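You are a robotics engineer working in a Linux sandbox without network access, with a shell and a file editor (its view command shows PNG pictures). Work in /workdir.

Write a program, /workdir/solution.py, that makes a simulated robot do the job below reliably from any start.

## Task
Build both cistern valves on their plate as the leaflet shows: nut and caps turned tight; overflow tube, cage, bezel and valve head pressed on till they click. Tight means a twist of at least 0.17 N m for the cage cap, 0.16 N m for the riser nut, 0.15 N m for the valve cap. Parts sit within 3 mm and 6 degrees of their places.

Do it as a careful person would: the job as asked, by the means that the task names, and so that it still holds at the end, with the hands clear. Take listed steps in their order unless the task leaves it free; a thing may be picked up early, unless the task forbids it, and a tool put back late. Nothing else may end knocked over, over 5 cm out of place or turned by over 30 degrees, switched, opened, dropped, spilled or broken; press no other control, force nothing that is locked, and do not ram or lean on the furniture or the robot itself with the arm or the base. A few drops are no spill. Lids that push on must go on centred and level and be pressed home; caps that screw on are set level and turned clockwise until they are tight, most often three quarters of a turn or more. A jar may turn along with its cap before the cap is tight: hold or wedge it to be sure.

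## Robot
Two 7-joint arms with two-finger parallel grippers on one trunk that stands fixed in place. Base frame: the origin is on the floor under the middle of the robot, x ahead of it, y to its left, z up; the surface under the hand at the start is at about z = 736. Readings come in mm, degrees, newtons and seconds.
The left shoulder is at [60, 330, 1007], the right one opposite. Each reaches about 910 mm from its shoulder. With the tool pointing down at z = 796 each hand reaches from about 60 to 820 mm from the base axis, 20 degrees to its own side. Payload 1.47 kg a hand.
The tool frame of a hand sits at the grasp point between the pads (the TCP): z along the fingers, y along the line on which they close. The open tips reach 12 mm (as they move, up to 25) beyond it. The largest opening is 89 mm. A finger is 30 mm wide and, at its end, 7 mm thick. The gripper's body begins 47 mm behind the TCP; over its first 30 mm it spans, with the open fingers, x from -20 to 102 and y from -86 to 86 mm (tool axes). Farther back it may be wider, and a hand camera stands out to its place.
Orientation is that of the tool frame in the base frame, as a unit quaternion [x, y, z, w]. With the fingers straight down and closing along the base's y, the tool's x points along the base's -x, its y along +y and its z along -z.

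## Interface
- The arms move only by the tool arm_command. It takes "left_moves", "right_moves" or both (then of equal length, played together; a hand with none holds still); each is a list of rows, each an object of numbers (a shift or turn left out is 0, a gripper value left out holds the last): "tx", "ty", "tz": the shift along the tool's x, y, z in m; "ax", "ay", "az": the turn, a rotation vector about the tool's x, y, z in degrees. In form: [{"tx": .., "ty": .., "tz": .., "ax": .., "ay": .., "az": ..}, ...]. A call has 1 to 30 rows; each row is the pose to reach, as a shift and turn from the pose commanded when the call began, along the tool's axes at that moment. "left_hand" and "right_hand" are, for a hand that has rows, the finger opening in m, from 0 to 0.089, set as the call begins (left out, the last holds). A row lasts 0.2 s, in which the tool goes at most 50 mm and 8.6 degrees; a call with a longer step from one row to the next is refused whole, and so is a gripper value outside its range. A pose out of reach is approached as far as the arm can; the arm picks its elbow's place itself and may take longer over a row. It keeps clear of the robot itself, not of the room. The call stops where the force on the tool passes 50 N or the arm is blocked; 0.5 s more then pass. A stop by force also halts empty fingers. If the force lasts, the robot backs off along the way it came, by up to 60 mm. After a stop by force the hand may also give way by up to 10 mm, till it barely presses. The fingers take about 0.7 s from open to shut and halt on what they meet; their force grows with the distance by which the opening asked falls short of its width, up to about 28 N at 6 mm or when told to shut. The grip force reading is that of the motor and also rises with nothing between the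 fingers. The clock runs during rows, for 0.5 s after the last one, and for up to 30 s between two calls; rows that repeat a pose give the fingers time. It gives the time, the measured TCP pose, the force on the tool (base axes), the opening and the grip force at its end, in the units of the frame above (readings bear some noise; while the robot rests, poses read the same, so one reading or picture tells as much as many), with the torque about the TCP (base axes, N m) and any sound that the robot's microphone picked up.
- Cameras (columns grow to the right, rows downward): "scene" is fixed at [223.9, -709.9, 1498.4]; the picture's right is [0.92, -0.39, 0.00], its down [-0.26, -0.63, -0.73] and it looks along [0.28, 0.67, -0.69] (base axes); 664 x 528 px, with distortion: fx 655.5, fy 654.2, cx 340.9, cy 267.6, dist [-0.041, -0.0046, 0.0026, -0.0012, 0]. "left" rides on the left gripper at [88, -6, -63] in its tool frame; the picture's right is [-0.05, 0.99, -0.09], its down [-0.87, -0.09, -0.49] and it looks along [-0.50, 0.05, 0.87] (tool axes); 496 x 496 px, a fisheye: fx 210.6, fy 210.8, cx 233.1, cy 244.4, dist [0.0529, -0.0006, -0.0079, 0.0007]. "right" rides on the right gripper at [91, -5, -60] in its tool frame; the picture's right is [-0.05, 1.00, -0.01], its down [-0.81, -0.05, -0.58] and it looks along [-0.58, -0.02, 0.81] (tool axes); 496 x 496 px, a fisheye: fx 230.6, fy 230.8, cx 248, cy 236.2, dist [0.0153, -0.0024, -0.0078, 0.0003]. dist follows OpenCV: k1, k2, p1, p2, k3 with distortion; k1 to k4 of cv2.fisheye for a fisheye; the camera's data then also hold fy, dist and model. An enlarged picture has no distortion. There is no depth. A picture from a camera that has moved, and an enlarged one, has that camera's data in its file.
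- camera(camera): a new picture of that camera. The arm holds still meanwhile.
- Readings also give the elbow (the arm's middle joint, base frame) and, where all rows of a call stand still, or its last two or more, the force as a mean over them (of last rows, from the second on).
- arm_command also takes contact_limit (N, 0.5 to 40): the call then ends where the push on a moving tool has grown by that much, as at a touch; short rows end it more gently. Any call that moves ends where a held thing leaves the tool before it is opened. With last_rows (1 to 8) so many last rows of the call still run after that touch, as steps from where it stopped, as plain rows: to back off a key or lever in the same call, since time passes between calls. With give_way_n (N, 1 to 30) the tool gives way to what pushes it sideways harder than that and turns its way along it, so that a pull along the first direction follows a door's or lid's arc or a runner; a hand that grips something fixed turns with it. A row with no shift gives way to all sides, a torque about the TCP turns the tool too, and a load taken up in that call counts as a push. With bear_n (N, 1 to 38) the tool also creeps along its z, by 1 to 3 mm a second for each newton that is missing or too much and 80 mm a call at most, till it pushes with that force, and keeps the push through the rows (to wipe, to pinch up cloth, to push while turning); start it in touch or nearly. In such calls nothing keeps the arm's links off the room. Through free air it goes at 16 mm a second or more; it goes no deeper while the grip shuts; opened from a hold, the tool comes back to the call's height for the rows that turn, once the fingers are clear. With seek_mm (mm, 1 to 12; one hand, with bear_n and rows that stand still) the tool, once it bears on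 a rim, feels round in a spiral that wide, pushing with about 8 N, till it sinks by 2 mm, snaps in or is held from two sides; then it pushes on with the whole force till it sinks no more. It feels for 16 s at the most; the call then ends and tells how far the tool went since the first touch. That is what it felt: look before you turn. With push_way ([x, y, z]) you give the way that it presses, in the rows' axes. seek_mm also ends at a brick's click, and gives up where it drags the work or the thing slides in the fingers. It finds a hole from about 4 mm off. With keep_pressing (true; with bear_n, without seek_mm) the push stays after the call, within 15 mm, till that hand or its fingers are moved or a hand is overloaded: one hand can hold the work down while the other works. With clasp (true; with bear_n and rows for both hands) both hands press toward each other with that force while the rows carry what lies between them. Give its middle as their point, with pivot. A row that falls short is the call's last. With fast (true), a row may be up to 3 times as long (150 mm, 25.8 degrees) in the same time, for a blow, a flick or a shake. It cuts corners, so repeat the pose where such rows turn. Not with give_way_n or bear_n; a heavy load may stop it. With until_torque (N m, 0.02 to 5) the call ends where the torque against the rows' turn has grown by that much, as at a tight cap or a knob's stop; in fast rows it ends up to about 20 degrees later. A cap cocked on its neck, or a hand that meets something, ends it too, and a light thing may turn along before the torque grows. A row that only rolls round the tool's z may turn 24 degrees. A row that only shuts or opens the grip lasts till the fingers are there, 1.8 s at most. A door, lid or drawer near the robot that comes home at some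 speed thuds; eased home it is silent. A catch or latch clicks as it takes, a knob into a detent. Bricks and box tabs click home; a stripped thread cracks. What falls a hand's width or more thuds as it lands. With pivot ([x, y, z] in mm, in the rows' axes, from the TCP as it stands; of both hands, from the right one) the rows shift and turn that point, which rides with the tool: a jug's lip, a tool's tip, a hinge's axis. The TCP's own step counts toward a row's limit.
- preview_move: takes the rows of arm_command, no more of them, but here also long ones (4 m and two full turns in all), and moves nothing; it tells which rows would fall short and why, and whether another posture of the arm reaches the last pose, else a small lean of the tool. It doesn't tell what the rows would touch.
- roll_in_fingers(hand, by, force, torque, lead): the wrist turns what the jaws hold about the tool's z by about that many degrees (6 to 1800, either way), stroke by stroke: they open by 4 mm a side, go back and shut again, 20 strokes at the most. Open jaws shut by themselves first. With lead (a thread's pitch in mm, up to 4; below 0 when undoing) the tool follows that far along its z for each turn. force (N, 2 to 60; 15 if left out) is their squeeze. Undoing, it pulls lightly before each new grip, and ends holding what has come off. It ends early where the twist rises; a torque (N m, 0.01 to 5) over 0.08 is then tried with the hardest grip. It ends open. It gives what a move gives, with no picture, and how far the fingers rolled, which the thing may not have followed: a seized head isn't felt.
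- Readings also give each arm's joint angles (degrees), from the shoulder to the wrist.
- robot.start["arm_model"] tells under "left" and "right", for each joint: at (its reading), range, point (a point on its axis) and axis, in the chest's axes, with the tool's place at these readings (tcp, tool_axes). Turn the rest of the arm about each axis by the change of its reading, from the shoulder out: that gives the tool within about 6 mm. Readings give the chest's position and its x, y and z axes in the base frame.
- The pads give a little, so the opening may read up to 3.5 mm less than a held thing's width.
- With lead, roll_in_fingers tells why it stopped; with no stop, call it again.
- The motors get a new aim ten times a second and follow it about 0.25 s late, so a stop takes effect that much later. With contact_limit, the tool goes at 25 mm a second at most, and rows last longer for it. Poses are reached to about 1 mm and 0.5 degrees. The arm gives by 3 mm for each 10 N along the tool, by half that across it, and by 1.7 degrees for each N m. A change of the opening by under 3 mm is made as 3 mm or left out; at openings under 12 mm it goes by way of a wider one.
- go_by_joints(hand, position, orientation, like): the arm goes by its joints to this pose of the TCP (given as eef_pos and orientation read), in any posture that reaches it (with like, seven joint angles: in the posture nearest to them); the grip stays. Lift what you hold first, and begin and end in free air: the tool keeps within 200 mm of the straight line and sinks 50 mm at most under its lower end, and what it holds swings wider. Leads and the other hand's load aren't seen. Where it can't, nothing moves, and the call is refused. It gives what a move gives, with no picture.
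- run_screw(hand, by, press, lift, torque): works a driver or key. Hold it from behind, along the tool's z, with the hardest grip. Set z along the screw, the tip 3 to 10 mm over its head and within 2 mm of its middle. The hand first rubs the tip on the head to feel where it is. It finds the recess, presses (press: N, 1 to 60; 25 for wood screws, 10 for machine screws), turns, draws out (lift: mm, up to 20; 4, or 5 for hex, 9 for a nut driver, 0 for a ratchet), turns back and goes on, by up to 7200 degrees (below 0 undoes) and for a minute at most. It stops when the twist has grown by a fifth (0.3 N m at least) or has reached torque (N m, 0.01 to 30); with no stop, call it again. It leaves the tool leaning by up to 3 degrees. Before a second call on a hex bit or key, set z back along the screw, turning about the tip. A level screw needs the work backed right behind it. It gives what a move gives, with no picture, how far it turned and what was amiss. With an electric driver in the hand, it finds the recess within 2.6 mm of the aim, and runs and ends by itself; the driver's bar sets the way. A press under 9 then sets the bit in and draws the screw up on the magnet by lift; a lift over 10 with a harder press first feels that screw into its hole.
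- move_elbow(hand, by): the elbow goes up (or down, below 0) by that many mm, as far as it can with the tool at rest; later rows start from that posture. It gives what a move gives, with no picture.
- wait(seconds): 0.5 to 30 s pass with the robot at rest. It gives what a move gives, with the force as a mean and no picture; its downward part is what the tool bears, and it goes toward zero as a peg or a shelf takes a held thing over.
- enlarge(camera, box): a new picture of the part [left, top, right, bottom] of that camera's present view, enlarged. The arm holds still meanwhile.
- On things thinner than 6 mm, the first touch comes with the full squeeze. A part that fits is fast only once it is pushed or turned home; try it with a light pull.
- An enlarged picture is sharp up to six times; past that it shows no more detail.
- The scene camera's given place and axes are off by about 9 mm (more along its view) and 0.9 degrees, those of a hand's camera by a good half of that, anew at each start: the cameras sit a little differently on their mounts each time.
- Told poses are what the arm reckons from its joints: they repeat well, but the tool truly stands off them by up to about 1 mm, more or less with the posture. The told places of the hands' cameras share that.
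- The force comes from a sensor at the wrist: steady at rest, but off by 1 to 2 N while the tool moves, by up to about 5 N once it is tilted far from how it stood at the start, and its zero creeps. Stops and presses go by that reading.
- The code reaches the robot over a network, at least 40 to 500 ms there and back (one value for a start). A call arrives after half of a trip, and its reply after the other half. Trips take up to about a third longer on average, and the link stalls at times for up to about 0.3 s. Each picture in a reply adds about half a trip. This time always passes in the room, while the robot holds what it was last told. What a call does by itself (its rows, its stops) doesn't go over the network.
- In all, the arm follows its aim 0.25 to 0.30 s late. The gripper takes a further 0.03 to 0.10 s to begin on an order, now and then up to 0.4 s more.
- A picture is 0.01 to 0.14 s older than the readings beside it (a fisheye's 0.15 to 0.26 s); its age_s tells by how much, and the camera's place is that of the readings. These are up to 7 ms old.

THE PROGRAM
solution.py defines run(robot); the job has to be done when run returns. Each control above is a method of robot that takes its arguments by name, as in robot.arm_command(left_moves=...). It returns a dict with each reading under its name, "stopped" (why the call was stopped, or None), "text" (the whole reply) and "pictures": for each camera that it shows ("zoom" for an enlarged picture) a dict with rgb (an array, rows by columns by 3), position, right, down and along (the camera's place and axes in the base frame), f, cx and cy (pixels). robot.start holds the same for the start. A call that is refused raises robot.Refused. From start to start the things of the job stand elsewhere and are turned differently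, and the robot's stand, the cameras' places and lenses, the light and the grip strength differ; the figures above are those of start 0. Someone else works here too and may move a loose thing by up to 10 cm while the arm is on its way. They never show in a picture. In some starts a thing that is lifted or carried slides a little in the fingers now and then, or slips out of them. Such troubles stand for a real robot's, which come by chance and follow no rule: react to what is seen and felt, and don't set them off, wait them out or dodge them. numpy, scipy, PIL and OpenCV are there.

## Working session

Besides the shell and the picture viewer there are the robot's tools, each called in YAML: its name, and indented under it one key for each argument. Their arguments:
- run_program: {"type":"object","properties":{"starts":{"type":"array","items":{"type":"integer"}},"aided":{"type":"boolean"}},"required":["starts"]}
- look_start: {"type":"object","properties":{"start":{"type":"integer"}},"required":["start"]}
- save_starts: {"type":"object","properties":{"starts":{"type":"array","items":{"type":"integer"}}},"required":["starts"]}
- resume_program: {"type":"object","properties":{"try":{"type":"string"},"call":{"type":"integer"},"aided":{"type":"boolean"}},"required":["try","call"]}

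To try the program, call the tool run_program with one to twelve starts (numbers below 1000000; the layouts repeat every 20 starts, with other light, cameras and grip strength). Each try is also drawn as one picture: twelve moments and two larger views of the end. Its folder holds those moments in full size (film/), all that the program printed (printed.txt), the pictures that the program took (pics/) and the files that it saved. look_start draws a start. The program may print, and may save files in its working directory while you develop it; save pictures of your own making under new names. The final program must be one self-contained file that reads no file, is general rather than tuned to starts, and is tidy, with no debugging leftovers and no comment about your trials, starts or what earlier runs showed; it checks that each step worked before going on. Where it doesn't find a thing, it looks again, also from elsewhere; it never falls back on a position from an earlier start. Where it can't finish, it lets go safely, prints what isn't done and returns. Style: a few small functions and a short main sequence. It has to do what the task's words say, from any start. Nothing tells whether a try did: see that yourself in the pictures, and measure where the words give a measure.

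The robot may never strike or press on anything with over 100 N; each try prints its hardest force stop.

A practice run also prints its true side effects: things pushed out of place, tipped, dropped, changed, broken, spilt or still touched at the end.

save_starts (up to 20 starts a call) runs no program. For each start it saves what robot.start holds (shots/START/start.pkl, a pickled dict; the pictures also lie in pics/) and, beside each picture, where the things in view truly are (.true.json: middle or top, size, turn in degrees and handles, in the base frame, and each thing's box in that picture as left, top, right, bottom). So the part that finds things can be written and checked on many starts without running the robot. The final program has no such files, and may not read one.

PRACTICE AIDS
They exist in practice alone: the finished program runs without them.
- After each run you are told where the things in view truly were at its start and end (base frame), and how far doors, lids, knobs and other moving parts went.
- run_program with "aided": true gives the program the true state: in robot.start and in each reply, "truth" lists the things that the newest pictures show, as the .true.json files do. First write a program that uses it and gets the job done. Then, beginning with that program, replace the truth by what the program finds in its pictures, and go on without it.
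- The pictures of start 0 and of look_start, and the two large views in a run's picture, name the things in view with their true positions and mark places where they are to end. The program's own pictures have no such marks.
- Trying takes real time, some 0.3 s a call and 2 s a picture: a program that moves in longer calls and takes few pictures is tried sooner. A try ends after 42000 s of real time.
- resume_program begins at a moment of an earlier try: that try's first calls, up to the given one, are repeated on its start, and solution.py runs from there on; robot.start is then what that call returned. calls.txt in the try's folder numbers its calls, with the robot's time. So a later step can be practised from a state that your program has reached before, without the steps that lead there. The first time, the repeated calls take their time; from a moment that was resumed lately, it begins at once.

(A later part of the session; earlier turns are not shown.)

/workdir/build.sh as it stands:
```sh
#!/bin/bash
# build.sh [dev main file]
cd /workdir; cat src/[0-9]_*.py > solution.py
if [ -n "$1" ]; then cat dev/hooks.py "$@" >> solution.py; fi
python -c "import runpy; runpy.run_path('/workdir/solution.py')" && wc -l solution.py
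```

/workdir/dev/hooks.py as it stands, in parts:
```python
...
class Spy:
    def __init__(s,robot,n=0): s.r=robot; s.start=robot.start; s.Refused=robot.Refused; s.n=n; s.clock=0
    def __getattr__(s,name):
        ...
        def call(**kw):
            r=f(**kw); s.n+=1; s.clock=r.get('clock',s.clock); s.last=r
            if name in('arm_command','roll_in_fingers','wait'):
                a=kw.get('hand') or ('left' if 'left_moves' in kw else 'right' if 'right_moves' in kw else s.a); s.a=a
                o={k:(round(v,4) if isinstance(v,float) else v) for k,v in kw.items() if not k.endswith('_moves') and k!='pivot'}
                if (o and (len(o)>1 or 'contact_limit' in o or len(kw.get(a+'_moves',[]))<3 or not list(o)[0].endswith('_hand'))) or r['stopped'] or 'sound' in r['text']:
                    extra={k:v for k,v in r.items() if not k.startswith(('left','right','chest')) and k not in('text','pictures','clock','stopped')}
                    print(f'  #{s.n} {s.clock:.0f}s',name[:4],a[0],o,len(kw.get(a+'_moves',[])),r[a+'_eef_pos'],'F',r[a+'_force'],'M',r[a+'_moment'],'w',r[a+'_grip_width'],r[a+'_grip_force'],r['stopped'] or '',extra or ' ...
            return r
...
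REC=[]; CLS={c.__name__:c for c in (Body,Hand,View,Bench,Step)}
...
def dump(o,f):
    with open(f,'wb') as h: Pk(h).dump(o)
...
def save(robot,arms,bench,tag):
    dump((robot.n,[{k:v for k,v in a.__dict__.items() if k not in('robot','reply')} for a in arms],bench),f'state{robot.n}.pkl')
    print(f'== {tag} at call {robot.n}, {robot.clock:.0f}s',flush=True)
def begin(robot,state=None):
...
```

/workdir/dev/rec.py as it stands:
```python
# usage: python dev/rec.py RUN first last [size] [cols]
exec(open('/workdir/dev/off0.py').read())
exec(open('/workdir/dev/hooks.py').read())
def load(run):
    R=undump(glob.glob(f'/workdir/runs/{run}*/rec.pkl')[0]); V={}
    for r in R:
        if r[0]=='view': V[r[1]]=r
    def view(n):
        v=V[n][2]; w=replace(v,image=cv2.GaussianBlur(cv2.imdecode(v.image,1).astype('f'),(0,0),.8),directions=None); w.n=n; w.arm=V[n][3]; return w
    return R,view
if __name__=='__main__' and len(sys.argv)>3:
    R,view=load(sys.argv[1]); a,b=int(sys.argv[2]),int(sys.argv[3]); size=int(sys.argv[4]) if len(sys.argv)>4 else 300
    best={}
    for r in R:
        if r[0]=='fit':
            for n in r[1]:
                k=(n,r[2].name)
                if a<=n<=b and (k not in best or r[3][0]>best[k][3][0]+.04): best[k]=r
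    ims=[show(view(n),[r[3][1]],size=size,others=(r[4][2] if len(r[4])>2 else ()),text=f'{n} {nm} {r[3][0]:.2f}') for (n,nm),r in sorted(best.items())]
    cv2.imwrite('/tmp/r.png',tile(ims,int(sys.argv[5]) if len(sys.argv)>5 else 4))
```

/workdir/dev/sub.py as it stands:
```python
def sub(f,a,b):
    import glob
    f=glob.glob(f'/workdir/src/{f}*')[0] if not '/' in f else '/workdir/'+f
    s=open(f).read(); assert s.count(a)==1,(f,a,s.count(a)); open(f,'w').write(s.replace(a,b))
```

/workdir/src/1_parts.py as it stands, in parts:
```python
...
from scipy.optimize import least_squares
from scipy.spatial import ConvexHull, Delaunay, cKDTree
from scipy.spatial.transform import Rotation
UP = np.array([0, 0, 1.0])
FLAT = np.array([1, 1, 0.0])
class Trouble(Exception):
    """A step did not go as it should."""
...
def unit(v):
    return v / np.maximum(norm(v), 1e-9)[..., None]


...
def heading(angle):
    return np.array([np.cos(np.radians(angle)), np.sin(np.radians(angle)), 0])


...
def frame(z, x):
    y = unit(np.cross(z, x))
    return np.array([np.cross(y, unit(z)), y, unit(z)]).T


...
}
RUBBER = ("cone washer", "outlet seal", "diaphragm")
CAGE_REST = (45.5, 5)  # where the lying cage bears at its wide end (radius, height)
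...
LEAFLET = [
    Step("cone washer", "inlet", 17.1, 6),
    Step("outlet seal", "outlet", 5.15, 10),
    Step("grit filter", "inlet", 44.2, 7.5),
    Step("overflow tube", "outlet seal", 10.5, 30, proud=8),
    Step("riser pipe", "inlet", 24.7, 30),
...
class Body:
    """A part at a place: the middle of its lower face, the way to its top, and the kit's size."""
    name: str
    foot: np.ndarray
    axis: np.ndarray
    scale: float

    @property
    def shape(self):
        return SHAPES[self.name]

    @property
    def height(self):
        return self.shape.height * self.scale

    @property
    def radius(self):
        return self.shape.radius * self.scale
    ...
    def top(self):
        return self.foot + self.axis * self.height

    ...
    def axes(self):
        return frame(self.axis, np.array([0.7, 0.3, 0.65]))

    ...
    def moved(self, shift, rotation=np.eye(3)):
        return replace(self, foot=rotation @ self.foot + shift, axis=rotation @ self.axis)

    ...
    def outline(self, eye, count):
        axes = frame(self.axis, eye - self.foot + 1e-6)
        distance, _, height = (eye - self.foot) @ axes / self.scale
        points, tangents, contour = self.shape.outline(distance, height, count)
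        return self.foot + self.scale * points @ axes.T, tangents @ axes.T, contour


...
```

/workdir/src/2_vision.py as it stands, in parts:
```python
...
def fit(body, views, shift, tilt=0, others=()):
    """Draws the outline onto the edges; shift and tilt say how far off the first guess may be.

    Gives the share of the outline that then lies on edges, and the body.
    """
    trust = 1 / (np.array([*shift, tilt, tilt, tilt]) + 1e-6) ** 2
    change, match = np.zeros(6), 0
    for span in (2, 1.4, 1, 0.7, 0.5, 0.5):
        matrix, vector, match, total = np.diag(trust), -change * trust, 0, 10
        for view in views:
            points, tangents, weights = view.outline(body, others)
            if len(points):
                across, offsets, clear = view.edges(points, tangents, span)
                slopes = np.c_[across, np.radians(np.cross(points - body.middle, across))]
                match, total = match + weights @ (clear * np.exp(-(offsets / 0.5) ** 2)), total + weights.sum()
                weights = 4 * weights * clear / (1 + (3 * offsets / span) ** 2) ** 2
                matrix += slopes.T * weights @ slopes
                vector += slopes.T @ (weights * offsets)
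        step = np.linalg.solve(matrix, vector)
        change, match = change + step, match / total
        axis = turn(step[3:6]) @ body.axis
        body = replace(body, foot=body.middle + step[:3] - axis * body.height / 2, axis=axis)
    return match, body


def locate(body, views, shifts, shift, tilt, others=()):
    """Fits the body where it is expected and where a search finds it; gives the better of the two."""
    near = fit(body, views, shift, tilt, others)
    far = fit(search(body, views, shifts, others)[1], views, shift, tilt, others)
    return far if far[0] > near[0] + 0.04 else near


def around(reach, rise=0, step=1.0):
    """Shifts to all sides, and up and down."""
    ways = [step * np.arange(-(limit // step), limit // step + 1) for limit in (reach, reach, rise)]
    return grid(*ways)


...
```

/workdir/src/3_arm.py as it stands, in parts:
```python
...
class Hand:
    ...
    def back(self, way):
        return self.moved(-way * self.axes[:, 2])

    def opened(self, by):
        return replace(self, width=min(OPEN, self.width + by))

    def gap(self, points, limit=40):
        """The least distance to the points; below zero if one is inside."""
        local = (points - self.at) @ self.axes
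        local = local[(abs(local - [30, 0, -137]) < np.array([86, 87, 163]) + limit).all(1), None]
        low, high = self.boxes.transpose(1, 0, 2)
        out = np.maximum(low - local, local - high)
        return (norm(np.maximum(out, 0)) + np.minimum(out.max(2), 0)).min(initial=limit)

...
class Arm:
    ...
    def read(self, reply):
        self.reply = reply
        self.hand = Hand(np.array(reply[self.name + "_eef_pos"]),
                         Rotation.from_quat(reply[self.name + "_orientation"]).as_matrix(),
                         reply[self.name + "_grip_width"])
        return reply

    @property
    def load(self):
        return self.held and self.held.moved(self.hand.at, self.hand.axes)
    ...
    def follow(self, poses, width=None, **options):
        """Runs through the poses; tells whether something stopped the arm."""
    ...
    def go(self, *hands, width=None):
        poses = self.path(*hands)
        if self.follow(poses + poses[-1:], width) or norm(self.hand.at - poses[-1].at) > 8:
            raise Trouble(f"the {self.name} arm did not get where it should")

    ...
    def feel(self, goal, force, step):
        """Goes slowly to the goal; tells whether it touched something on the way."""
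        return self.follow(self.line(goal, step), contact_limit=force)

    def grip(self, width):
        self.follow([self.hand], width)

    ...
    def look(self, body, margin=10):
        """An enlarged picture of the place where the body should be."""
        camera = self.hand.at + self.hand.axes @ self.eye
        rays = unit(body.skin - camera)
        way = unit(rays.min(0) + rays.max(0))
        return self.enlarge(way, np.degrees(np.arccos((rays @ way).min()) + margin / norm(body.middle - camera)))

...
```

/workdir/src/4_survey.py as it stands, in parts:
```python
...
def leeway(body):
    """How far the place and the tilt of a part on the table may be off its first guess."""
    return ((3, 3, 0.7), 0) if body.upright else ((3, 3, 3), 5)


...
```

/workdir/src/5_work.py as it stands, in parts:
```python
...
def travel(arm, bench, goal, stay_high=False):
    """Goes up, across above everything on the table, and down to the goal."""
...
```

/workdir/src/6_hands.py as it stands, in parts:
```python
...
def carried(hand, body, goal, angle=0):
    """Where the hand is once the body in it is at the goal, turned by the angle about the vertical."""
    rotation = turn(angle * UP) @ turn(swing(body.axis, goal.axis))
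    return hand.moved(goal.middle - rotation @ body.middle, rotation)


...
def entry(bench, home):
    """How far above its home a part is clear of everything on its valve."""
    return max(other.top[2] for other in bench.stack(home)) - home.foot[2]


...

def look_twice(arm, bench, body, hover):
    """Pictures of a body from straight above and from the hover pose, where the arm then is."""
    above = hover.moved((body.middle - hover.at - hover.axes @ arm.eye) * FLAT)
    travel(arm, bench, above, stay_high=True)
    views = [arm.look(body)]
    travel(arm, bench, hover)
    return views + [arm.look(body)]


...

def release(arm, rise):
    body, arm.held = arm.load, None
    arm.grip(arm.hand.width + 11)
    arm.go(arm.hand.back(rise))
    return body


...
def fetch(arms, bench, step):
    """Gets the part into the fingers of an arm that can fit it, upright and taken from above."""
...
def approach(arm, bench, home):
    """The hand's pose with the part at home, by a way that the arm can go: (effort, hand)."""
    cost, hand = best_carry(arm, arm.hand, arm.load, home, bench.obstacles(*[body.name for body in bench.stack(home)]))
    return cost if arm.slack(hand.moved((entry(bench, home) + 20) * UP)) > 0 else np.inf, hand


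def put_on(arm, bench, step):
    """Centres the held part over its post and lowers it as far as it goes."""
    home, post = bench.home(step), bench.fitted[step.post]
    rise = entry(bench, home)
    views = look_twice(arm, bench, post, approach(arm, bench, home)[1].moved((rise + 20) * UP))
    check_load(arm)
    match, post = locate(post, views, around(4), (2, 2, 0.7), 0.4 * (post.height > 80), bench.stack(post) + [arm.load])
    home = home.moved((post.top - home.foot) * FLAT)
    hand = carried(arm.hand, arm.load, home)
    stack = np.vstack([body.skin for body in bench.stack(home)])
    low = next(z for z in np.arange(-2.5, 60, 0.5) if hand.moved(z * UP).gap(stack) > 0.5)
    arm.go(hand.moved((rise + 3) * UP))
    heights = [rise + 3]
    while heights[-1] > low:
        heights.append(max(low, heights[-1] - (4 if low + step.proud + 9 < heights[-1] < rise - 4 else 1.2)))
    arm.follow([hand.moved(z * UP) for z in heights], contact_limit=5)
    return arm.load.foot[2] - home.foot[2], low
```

```bash
cd /workdir && head -30 runs/013_start1/printed.txt | cut -c1-200; sed -n 105,155p runs/013_start1/calls.txt | cut -c1-250; python dev/rec.py 013 102 190 256 5
```

```text
 grip right [547.88 129.49 758.29] [ 0.   -0.   26.72] w 28.8 14
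  fit [104, 106] 0.69 cone washer [547.52 130.52 730.2 ] ax[0. 0.] s0.998
  fit [104, 106] 0.59 cone washer [546.39 131.21 730.37] ax[-0. -0.] s0.998
  #108 122s arm_ r {'contact_limit': 4} 5 [547.5, 130.3, 757.3] F [-0.3, -0.1, -0.1] M [0.02, -0.07, 0.0] w 42.8 0.1  
  #109 124s arm_ r {'right_hand': 0.0338} 1 [547.5, 130.4, 757.5] F [-0.3, 0.0, -0.2] M [0.01, -0.07, 0.0] w 33.6 0.0  
  fit [111] 0.77 cone washer [547.52 130.52 730.2 ] ax[0. 0.] s0.998
  #112 126s arm_ r {'right_hand': 0.0338} 1 [547.5, 130.4, 757.5] F [-0.3, -0.2, -0.2] M [0.04, -0.06, 0.0] w 33.6 0.1  
  fit [114] 0.46 cone washer [547.52 130.52 730.2 ] ax[0. 0.] s0.998
  #115 129s arm_ r {'right_hand': 0.0338} 1 [547.5, 130.4, 757.5] F [-0.4, -0.2, -0.1] M [0.04, -0.09, 0.0] w 34.0 0.0  
  fit [117] 0.53 cone washer [547.52 130.52 730.2 ] ax[0. 0.] s0.998
  #118 132s arm_ r {'right_hand': 0.0338} 1 [547.5, 130.4, 757.6] F [-0.3, -0.1, -0.2] M [0.02, -0.07, 0.0] w 33.6 0.1  
  fit [120] 0.58 cone washer [547.52 130.52 730.2 ] ax[0. 0.] s0.998
  #121 135s arm_ r {'right_hand': 0.0338} 1 [547.5, 130.4, 757.7] F [-0.3, -0.2, -0.3] M [0.04, -0.06, 0.0] w 33.1 0.0  
  fit [123] 0.53 cone washer [547.52 130.52 730.2 ] ax[0. 0.] s0.998
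  #124 139s arm_ r {'right_hand': 0.0338} 1 [547.4, 130.3, 756.8] F [-0.3, 0.4, 0.0] M [-0.06, -0.07, 0.0] w 33.6 0.0  
  fit [126] 0.47 cone washer [547.52 130.52 730.2 ] ax[0. 0.] s0.998
  #127 142s arm_ r {'right_hand': 0.0388} 1 [547.4, 130.3, 757.5] F [-0.3, -0.1, -0.7] M [0.03, -0.05, 0.0] w 38.4 0.0  
 grip right [ 368.87 -339.12  762.51] [ 0.    0.   11.69] w 28.5 14
  fit [130, 132] 0.88 outlet seal [ 369.   -340.02  730.83] ax[ 0. -0.] s0.998
  fit [130, 132] 0.88 outlet seal [ 369.   -340.03  730.83] ax[ 0. -0.] s0.998
  #134 153s arm_ r {'contact_limit': 4} 4 [369.3, -340.9, 763.6] F [0.0, -0.2, -0.2] M [0.04, -0.01, 0.0] w 42.4 0.0  
  #135 154s arm_ r {'right_hand': 0.0335} 1 [369.1, -340.0, 763.6] F [-0.1, -0.1, -0.2] M [0.02, -0.01, 0.0] w 33.1 0.1  
  fit [137] 0.72 outlet seal [ 369.   -340.02  730.83] ax[ 0. -0.] s0.998
  #138 157s arm_ r {'right_hand': 0.0335} 1 [369.2, -340.1, 763.6] F [0.0, -0.2, -0.3] M [0.04, -0.01, 0.0] w 33.1 0.2  
  fit [140] 0.50 outlet seal [ 369.   -340.02  730.83] ax[ 0. -0.] s0.998
  #141 160s arm_ r {'right_hand': 0.0335} 1 [369.2, -340.1, 763.6] F [0.0, -0.2, -0.2] M [0.04, -0.01, 0.0] w 33.6 0.1  
  fit [143] 0.52 outlet seal [ 369.   -340.02  730.83] ax[ 0. -0.] s0.998
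  #144 163s arm_ r {'right_hand': 0.0335} 1 [369.2, -340.1, 763.7] F [0.0, -0.1, -0.3] M [0.01, -0.01, 0.01] w 33.1 0.0  
  fit [146] 0.51 outlet seal [ 369.   -340.02  730.83] ax[ 0. -0.] s0.998
  #147 166s arm_ r {'right_hand': 0.0335} 1 [369.2, -340.0, 763.7] F [0.1, -0.2, -0.2] M [0.03, 0.01, 0.0] w 33.6 0.0  
105 119.4 s arm_command
106 119.5 s enlarge
107 120.8 s arm_command
108 122.5 s arm_command
109 123.6 s arm_command
110 125.1 s arm_command
111 125.3 s enlarge
112 126.3 s arm_command
113 128.0 s arm_command
114 128.1 s enlarge
115 129.3 s arm_command
116 131.0 s arm_command
117 131.2 s enlarge
118 132.3 s arm_command
119 134.1 s arm_command
120 134.2 s enlarge
121 135.4 s arm_command
122 137.3 s arm_command
123 137.4 s enlarge
124 138.6 s arm_command
125 140.3 s arm_command
126 140.4 s enlarge
127 141.6 s arm_command
128 142.9 s arm_command
129 148.0 s arm_command
130 148.1 s enlarge
131 150.3 s arm_command
132 150.4 s enlarge
133 151.7 s arm_command
134 153.2 s arm_command
135 154.3 s arm_command
136 155.8 s arm_command
137 155.9 s enlarge
138 156.9 s arm_command
139 158.6 s arm_command
140 158.7 s enlarge
141 159.9 s arm_command
142 161.6 s arm_command
143 161.7 s enlarge
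144 162.9 s arm_command
145 164.6 s arm_command
146 164.7 s enlarge
147 165.9 s arm_command
148 167.6 s arm_command
149 167.7 s enlarge
150 168.9 s arm_command
151 170.6 s arm_command
152 170.7 s enlarge
153 171.9 s arm_command
154 173.0 s arm_command
```

View /tmp/r.png

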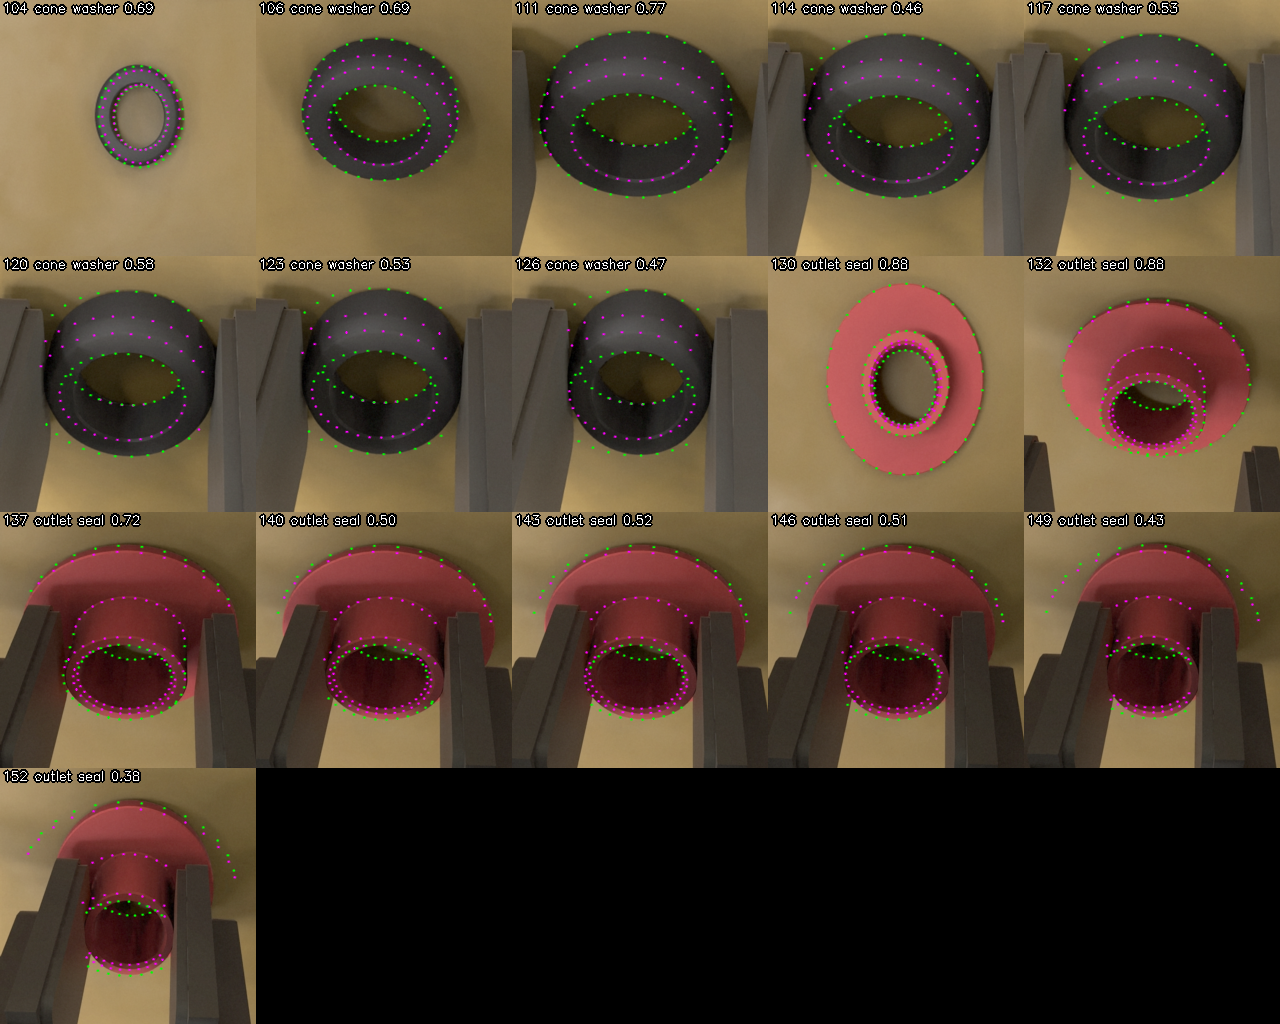

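```bash
cd /workdir && python - <<'EOF'
exec(open('dev/sub.py').read())
sub('1_','ConvexHull, Delaunay, cKDTree','ConvexHull, cKDTree')
sub('1_','''    scale: float

    @property
    def shape''','''    scale: float
    squash: tuple = (0, 0, 0)  # which way, and by what share, the fingers flatten it

    @property
    def shape''')
sub('1_','''        return replace(self, foot=rotation @ self.foot + shift, axis=rotation @ self.axis)''',
'''        return replace(self, foot=rotation @ self.foot + shift, axis=rotation @ self.axis, squash=rotation @ self.squash)''')
sub('1_','''        return self.foot + self.scale * points @ axes.T, tangents @ axes.T, contour''',
'''        axes = axes - np.outer(self.squash, unit(np.array(self.squash)) @ axes)
        return self.foot + self.scale * points @ axes.T, tangents @ axes.T, contour''')
sub('1_','RUBBER = ("cone washer", "outlet seal", "diaphragm")','RUBBER = {"cone washer": 4.3, "outlet seal": 8, "diaphragm": 4}  # by how much the fingers squeeze them')
sub('2_','''    """Draws the outline onto the edges; shift and tilt say how far off the first guess may be.

    Gives the share of the outline that then lies on edges, and the body.
    """
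    trust = 1 / (np.array([*shift, tilt, tilt, tilt]) + 1e-6) ** 2
''','''    """Draws the outline onto the edges; gives the share of it that then lies on edges, and the body.

    Shift (to the picture's right, ahead, up) and tilt say how far off the first guess may be.
    """
    ways = np.kron(np.eye(2), frame(UP, views[0].axes[:, 0]))
    trust = ways / (np.array([*shift, tilt, tilt, tilt]) + 1e-3) ** 2 @ ways.T
''')
sub('2_','np.diag(trust), -change * trust,','trust.copy(), -trust @ change,')
sub('3_','''        return reply

    @property
    def load''','''        self.force, self.moment = np.array(reply[self.name + "_force"]), np.array(reply[self.name + "_moment"])
        return reply

    def take(self, body):
        self.held = body.moved(-self.hand.at @ self.hand.axes, self.hand.axes.T)

    @property
    def load''')
s=open('src/6_hands.py').read()
a=s.index('def look_twice'); b=s.index('def release')
s=s[:a]+'''def measure(arm, bench, body, hover, reach, shift, tilt, others=()):
    """Finds a body from straight above and from the hover pose, where the arm then is: (match, body)."""
    travel(arm, bench, hover.moved((body.middle - hover.at - hover.axes @ arm.eye) * FLAT), stay_high=True)
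    above = arm.look(body)
    travel(arm, bench, hover)
    near = arm.look(body)
    match, body = locate(body, [above, near], around(reach), shift, tilt, others)
    if body.upright:
        body = fit(body, [above], (1, 1, 0), tilt / 2, others)[1]
        body = fit(body, [near], (1, 0.1, 0.2), tilt / 2, others)[1]
    return match, body


def pick(arm, bench, body, hand, room):
    hover = hand.opened(room).back(25 + (body.top[2] - hand.lowest if body.upright else 35))
    match, seen = measure(arm, bench, body, hover, 8, *leeway(body))
    if match < 0.35:
        raise Trouble(f"the {body.name} is not where it was")
    hand = carried(hand, body, seen)
    arm.go(hand.back(12))
    arm.feel(hand, 4, 3)
    arm.grip(hand.width - RUBBER.get(body.name, hand.width))
    if abs(arm.hand.width - hand.width + 0.8 * RUBBER.get(body.name, 1)) > 3:
        raise Trouble(f"the fingers missed the {body.name}")
    arm.take(seen)
    flat = max(0, 1 - (arm.hand.width + 0.7) / hand.width) * (body.name in RUBBER)
    arm.held = replace(arm.held, foot=arm.held.foot * [1, 0, 1], axis=unit(arm.held.axis * [1, 0, 1]), squash=(0, flat, 0))
    del bench.loose[body.name]
    arm.go(arm.hand.moved(30 * UP))
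    check_load(arm)


def check_load(arm):
    """Measures how the part sits in the fingers."""
    match, seen = locate(arm.load, [arm.look(arm.load)], around(0, 10, 0.5), (1, 0.3, 0.15), 1)
    if match < 0.35:
        raise Trouble(f"the {seen.name} is no longer in the fingers")
    arm.take(seen)


'''+s[b:]
s=s.replace('''    body, arm.held = arm.load, None
    arm.grip(arm.hand.width + 11)''','''    body, arm.held = replace(arm.load, squash=(0, 0, 0)), None
    arm.grip(arm.hand.width + 9 + RUBBER.get(body.name, 0))''')
a=s.index('def put_on')
s=s[:a]+'''def lower(arm, hand, start, end, careful):
    """Feels down between two heights above the hand's pose, slowest near the careful ones; gives where it got."""
    heights = [start]
    while heights[-1] > end:
        heights.append(max(end, heights[-1] - (1 if any(-3 < heights[-1] - z < 7 for z in careful) else 4)))
    arm.go(hand.moved(start * UP))
    arm.follow([hand.moved(z * UP) for z in heights], contact_limit=3)
    return arm.hand.at[2] - hand.at[2]


def put_on(arm, bench, step):
    """Centres the held part over its post and lowers it as far as it goes."""
    home, post = bench.home(step), bench.fitted[step.post]
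    rise = entry(bench, home)
    hover = approach(arm, bench, home)[1].moved((rise + 20) * UP)
    match, post = measure(arm, bench, post, hover, 4, (2, 2, 0.7), 0.4 * (post.height > 80), bench.stack(post))
    if match < 0.3:
        raise Trouble(f"the {post.name} is not in its place")
    check_load(arm)
    home = home.moved(post.top - bench.fitted[step.post].top)
    hand = carried(arm.hand, arm.load, home)
    stack = np.vstack([body.skin for body in bench.stack(home)]) + post.top - bench.fitted[step.post].top
    low = next(z for z in np.arange(-2.5, 60, 0.5) if hand.moved(z * UP).gap(stack) > 0.5)
    if step.name == "cone washer":
        arm.go(hand.moved((rise + 2) * UP))
        arm.grip(2 * home.radius - 1.2)
    for shift in [0 * UP] + [r * heading(angle + 25 * r) for r in (1.2, 2.4) for angle in range(0, 360, int(72 / r))]:
        height = lower(arm, hand.moved(hand.axes @ shift), rise + 3, low, (rise, step.proud, low))
        if height < max(low, step.proud) + 2:
            return height, low
    raise Trouble(f"the {step.name} does not go on")


def press(arm, most):
    """Pushes straight down, harder and harder; tells whether something clicked."""
    start, rest = arm.hand, arm.force[2]
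    clicked = False
    for _ in range(24):
        arm.follow([start.moved((arm.hand.at[2] - start.at[2] - 1.2) * UP)])
        clicked = "click" in arm.reply["text"]
        if clicked or arm.force[2] - rest > most:
            break
    for _ in range(6):
        if arm.force[2] - rest > 2:
            arm.follow([start.moved((arm.hand.at[2] - start.at[2] + min(2.4, 0.3 * (arm.force[2] - rest))) * UP)])
    return clicked
'''
open('src/6_hands.py','w').write(s)
sub('dev/hooks.py',"if (o and (len(o)>1","if s.loud or (o and (len(o)>1")
sub('dev/hooks.py',"s.clock=0","s.clock=0; s.loud=False")
sub('dev/hooks.py',"k not in('text','pictures','clock','stopped')}","k not in('text','pictures','clock') and not k.startswith('stopped')}")
sub('dev/hooks.py',"r['stopped'] or '',","(r['stopped'] or '')[:75],")
EOF
cat > dev/m_a.py <<'EOF'
STATE=None
def run(robot):
    try:
        robot,arms,bench=begin(robot,STATE)
        for step in LEAFLET[:7]:
            if step.name in bench.fitted: continue
            save(robot,arms,bench,step.name)
            arm=fetch(arms,bench,step)
            print(' put_on',np.array(put_on(arm,bench,step)))
            if step.proud and not step.torque:
                save(robot,arms,bench,'press')
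                robot.loud=True; print(press(arm,36),arm.load.foot-bench.home(step).foot); robot.loud=False
            b=release(arm,30+step.hold)
            home=bench.home(step)
            m,b=locate(home,[arm.look(home)],around(0,12,.5),(1,.3,3),0,bench.stack(home)); print(' after %.2f'%m,b.foot-home.foot,(b.foot[2]-bench.level)/bench.scale-10)
            bench.fitted[step.name]=home
        save(robot,arms,bench,'end')
    except Trouble:
        print(robot.last['text']); traceback.print_exc(file=sys.stdout)
    finally: dump(REC,'rec.pkl'); print(' '*2000)
EOF
./build.sh dev/m_a.py
```

```text
1128 solution.py
```

run_program:
  starts: [1,2,10,19]

```text
start 1: the program ran to its end; ended at 259 s after 156 calls; force stops 0; side effects: the hand isn't clear of fill washer; picture: runs/014_start1/film.png
truly, at the start (base frame, mm): outlet seal middle [369.0, -340.0, 740.0], turned -61.0 degrees; half flush float middle [668.0, -175.0, 744.0], turned 117.0 degrees; float spacer middle [528.0, -521.0, 740.0], turned 84.0 degrees; full flush float middle [597.0, -430.0, 740.0], turned -10.0 degrees; ring button middle [438.0, 221.0, 743.0], turned 143.0 degrees; centre button middle [321.0, -424.0, 744.0], turned 123.0 degrees; cone washer middle [548.0, 130.0, 735.0], turned 42.0 degrees; grit filter middle [707.0, 114.0, 742.0], turned -158.0 degrees; riser pipe middle [472.0, -191.0, 776.0], turned 167.0 degrees; float stop middle [663.0, -92.0, 738.0], turned 174.0 degrees; fill float middle [424.0, 132.0, 751.0], turned -77.0 degrees; diaphragm middle [607.0, -87.0, 739.0], turned 87.0 degrees; overflow tube middle [332.0, 98.0, 748.0], turned 176.0 degrees; valve cage middle [777.0, 219.0, 764.0], turned -137.0 degrees; cage cap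 middle [385.0, 331.0, 743.0], turned 14.0 degrees; button bezel middle [399.0, -74.0, 745.0], turned 24.0 degrees
truly, at the end (base frame, mm): outlet seal middle [369.0, -340.0, 740.0], turned -61.0 degrees; half flush float middle [668.0, -175.0, 744.0], turned 117.0 degrees; float spacer middle [528.0, -521.0, 740.0], turned 84.0 degrees; full flush float middle [597.0, -430.0, 740.0], turned -10.0 degrees; ring button middle [438.0, 221.0, 743.0], turned 143.0 degrees; centre button middle [321.0, -424.0, 744.0], turned 123.0 degrees; cone washer middle [503.0, -106.0, 764.0], turned -6.0 degrees; grit filter middle [707.0, 114.0, 742.0], turned -158.0 degrees; riser pipe middle [472.0, -191.0, 776.0], turned 167.0 degrees; float stop middle [663.0, -92.0, 738.0], turned 174.0 degrees; fill float middle [424.0, 132.0, 751.0], turned -77.0 degrees; diaphragm middle [607.0, -87.0, 739.0], turned 87.0 degrees; overflow tube middle [332.0, 98.0, 748.0], turned 176.0 degrees; valve cage middle [777.0, 219.0, 764.0], turned -137.0 degrees; cage cap middle [385.0, 331.0, 743.0], turned 14.0 degrees; button bezel middle [399.0, -74.0, 745.0], turned 24.0 degrees
, 1.0]]
stopped in row 16 (right hand): the force on the tool changed by as much as was asked; the commanded pose now lies on the row's line, as far along as the tool got
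Traceback (most recent call last):
  File "solution.py", line 1117, in run
    print(' put_on',np.array(put_on(arm,bench,step)))
                             ~~~~~~^^^^^^^^^^^^^^^^
  File "solution.py", line 1028, in put_on
    raise Trouble(f"the {step.name} does not go on")
<run_path>.Trouble: the cone washer does not go on

start 2: the program ran to its end; ended at 322 s after 200 calls; force stops 0; side effects: outlet seal is still touched; picture: runs/014_start2/film.png
truly, at the start (base frame, mm): outlet seal middle [776.0, -154.0, 749.0], turned 63.0 degrees; half flush float middle [437.0, 480.0, 753.0], turned -18.0 degrees; float spacer middle [637.0, -34.0, 749.0], turned 69.0 degrees; full flush float middle [521.0, 504.0, 749.0], turned 180.0 degrees; ring button middle [574.0, 16.0, 752.0], turned -93.0 degrees; centre button middle [263.0, 596.0, 754.0], turned -42.0 degrees; cone washer middle [363.0, 148.0, 744.0], turned 123.0 degrees; grit filter middle [532.0, -264.0, 751.0], turned -140.0 degrees; riser pipe middle [543.0, -207.0, 788.0], turned -82.0 degrees; float stop middle [592.0, 277.0, 747.0], turned 110.0 degrees; fill float middle [410.0, -114.0, 761.0], turned -115.0 degrees; diaphragm middle [340.0, 222.0, 748.0], turned 13.0 degrees; overflow tube middle [396.0, 75.0, 757.0], turned 176.0 degrees; valve cage middle [466.0, 343.0, 782.0], turned -99.0 degrees; cage cap middle [646.0, 91.0, 753.0], turned 46.0 degrees; button bezel middle [526.0, -123.0, 755.0], turned -17.0 degrees
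truly, at the end (base frame, mm): outlet seal middle [488.0, 223.0, 779.0], turned -150.0 degrees; half flush float middle [437.0, 480.0, 753.0], turned -18.0 degrees; float spacer middle [637.0, -34.0, 749.0], turned 69.0 degrees; full flush float middle [521.0, 504.0, 749.0], turned 180.0 degrees; ring button middle [574.0, 16.0, 752.0], turned -93.0 degrees; centre button middle [263.0, 596.0, 754.0], turned -42.0 degrees; cone washer middle [500.0, 86.0, 775.0], turned 140.0 degrees; grit filter middle [532.0, -264.0, 751.0], turned -140.0 degrees; riser pipe middle [543.0, -207.0, 788.0], turned -82.0 degrees; float stop middle [592.0, 277.0, 747.0], turned 110.0 degrees; fill float middle [410.0, -114.0, 761.0], turned -115.0 degrees; diaphragm middle [340.0, 222.0, 748.0], turned 13.0 degrees; overflow tube middle [396.0, 75.0, 757.0], turned 176.0 degrees; valve cage middle [466.0, 343.0, 782.0], turned -99.0 degrees; cage cap middle [646.0, 91.0, 753.0], turned 46.0 degrees; button bezel middle [526.0, -123.0, 755.0], turned -17.0 degrees
ay(put_on(arm,bench,step)))
                             ~~~~~~^^^^^^^^^^^^^^^^
  File "solution.py", line 1025, in put_on
    height = lower(arm, hand.moved(hand.axes @ shift), rise + 3, low, (rise, step.proud, low))
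  File "solution.py", line 1003, in lower
    arm.go(hand.moved(start * UP))
    ~~~~~~^^^^^^^^^^^^^^^^^^^^^^^^
  File "solution.py", line 562, in go
    raise Trouble(f"the {self.name} arm did not get where it should")
<run_path>.Trouble: the left arm did not get where it should

start 10: the program ran to its end; ended at 335 s after 156 calls; force stops 0; side effects: fill washer is still touched; picture: runs/014_start10/film.png
truly, at the start (base frame, mm): outlet seal middle [563.0, 167.0, 742.0], turned 16.0 degrees; half flush float middle [370.0, -270.0, 746.0], turned -14.0 degrees; float spacer middle [404.0, 110.0, 742.0], turned -101.0 degrees; full flush float middle [354.0, -52.0, 742.0], turned -44.0 degrees; ring button middle [300.0, -243.0, 745.0], turned -81.0 degrees; centre button middle [248.0, -513.0, 747.0], turned 99.0 degrees; cone washer middle [427.0, 31.0, 738.0], turned -43.0 degrees; grit filter middle [523.0, -202.0, 744.0], turned -166.0 degrees; riser pipe middle [248.0, -281.0, 778.0], turned -99.0 degrees; float stop middle [318.0, 106.0, 740.0], turned -136.0 degrees; fill float middle [268.0, -386.0, 754.0], turned 114.0 degrees; diaphragm middle [561.0, -481.0, 741.0], turned -126.0 degrees; overflow tube middle [376.0, 282.0, 750.0], turned 138.0 degrees; valve cage middle [709.0, 197.0, 766.0], turned 41.0 degrees; cage cap middle [607.0, -36.0, 746.0], turned 145.0 degrees; button bezel middle [324.0, -139.0, 748.0], turned -134.0 degrees
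truly, at the end (base frame, mm): outlet seal middle [563.0, 167.0, 742.0], turned 16.0 degrees; half flush float middle [370.0, -270.0, 746.0], turned -14.0 degrees; float spacer middle [404.0, 110.0, 742.0], turned -101.0 degrees; full flush float middle [354.0, -52.0, 742.0], turned -44.0 degrees; ring button middle [300.0, -243.0, 745.0], turned -81.0 degrees; centre button middle [248.0, -513.0, 747.0], turned 99.0 degrees; cone washer middle [459.0, -184.0, 766.0], turned -5.0 degrees; grit filter middle [523.0, -202.0, 744.0], turned -166.0 degrees; riser pipe middle [248.0, -281.0, 778.0], turned -99.0 degrees; float stop middle [318.0, 106.0, 740.0], turned -136.0 degrees; fill float middle [268.0, -386.0, 754.0], turned 114.0 degrees; diaphragm middle [561.0, -481.0, 741.0], turned -126.0 degrees; overflow tube middle [376.0, 282.0, 750.0], turned 138.0 degrees; valve cage middle [709.0, 197.0, 766.0], turned 41.0 degrees; cage cap middle [607.0, -36.0, 746.0], turned 145.0 degrees; button bezel middle [324.0, -139.0, 748.0], turned -134.0 degrees
0, 1.0]]
stopped in row 19 (left hand): the force on the tool changed by as much as was asked; the commanded pose now lies on the row's line, as far along as the tool got
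Traceback (most recent call last):
  File "solution.py", line 1117, in run
    print(' put_on',np.array(put_on(arm,bench,step)))
                             ~~~~~~^^^^^^^^^^^^^^^^
  File "solution.py", line 1028, in put_on
    raise Trouble(f"the {step.name} does not go on")
<run_path>.Trouble: the cone washer does not go on

start 19: the program ran to its end; ended at 207 s after 124 calls; force stops 0; side effects: the hand isn't clear of fill washer; picture: runs/014_start19/film.png
truly, at the start (base frame, mm): outlet seal middle [519.0, -384.0, 756.0], turned 39.0 degrees; half flush float middle [410.0, 368.0, 760.0], turned -173.0 degrees; float spacer middle [587.0, -293.0, 756.0], turned 140.0 degrees; full flush float middle [311.0, 397.0, 756.0], turned -23.0 degrees; ring button middle [417.0, -150.0, 759.0], turned 87.0 degrees; centre button middle [327.0, -159.0, 760.0], turned 0.0 degrees; cone washer middle [403.0, 69.0, 752.0], turned 158.0 degrees; grit filter middle [566.0, 48.0, 758.0], turned 110.0 degrees; riser pipe middle [557.0, 113.0, 791.0], turned -151.0 degrees; float stop middle [327.0, 143.0, 754.0], turned 4.0 degrees; fill float middle [356.0, -38.0, 767.0], turned 137.0 degrees; diaphragm middle [393.0, 470.0, 755.0], turned 66.0 degrees; overflow tube middle [474.0, 229.0, 768.0], turned 103.0 degrees; valve cage middle [291.0, 533.0, 780.0], turned -157.0 degrees; cage cap middle [610.0, 358.0, 759.0], turned 164.0 degrees; button bezel middle [645.0, -175.0, 762.0], turned -41.0 degrees
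truly, at the end (base frame, mm): outlet seal middle [519.0, -384.0, 756.0], turned 39.0 degrees; half flush float middle [410.0, 368.0, 760.0], turned -173.0 degrees; float spacer middle [587.0, -293.0, 756.0], turned 140.0 degrees; full flush float middle [311.0, 397.0, 756.0], turned -23.0 degrees; ring button middle [417.0, -150.0, 759.0], turned 87.0 degrees; centre button middle [327.0, -159.0, 760.0], turned 0.0 degrees; cone washer middle [490.0, 12.0, 811.0], turned 127.0 degrees; grit filter middle [566.0, 48.0, 758.0], turned 110.0 degrees; riser pipe middle [557.0, 113.0, 791.0], turned -151.0 degrees; float stop middle [327.0, 143.0, 754.0], turned 4.0 degrees; fill float middle [356.0, -38.0, 767.0], turned 137.0 degrees; diaphragm middle [393.0, 470.0, 755.0], turned 66.0 degrees; overflow tube middle [474.0, 229.0, 768.0], turned 103.0 degrees; valve cage middle [291.0, 533.0, 780.0], turned -157.0 degrees; cage cap middle [610.0, 358.0, 759.0], turned 164.0 degrees; button bezel middle [645.0, -175.0, 762.0], turned -41.0 degrees
ay(put_on(arm,bench,step)))
                             ~~~~~~^^^^^^^^^^^^^^^^
  File "solution.py", line 1025, in put_on
    height = lower(arm, hand.moved(hand.axes @ shift), rise + 3, low, (rise, step.proud, low))
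  File "solution.py", line 1003, in lower
    arm.go(hand.moved(start * UP))
    ~~~~~~^^^^^^^^^^^^^^^^^^^^^^^^
  File "solution.py", line 562, in go
    raise Trouble(f"the {self.name} arm did not get where it should")
<run_path>.Trouble: the left arm did not get where it should
```

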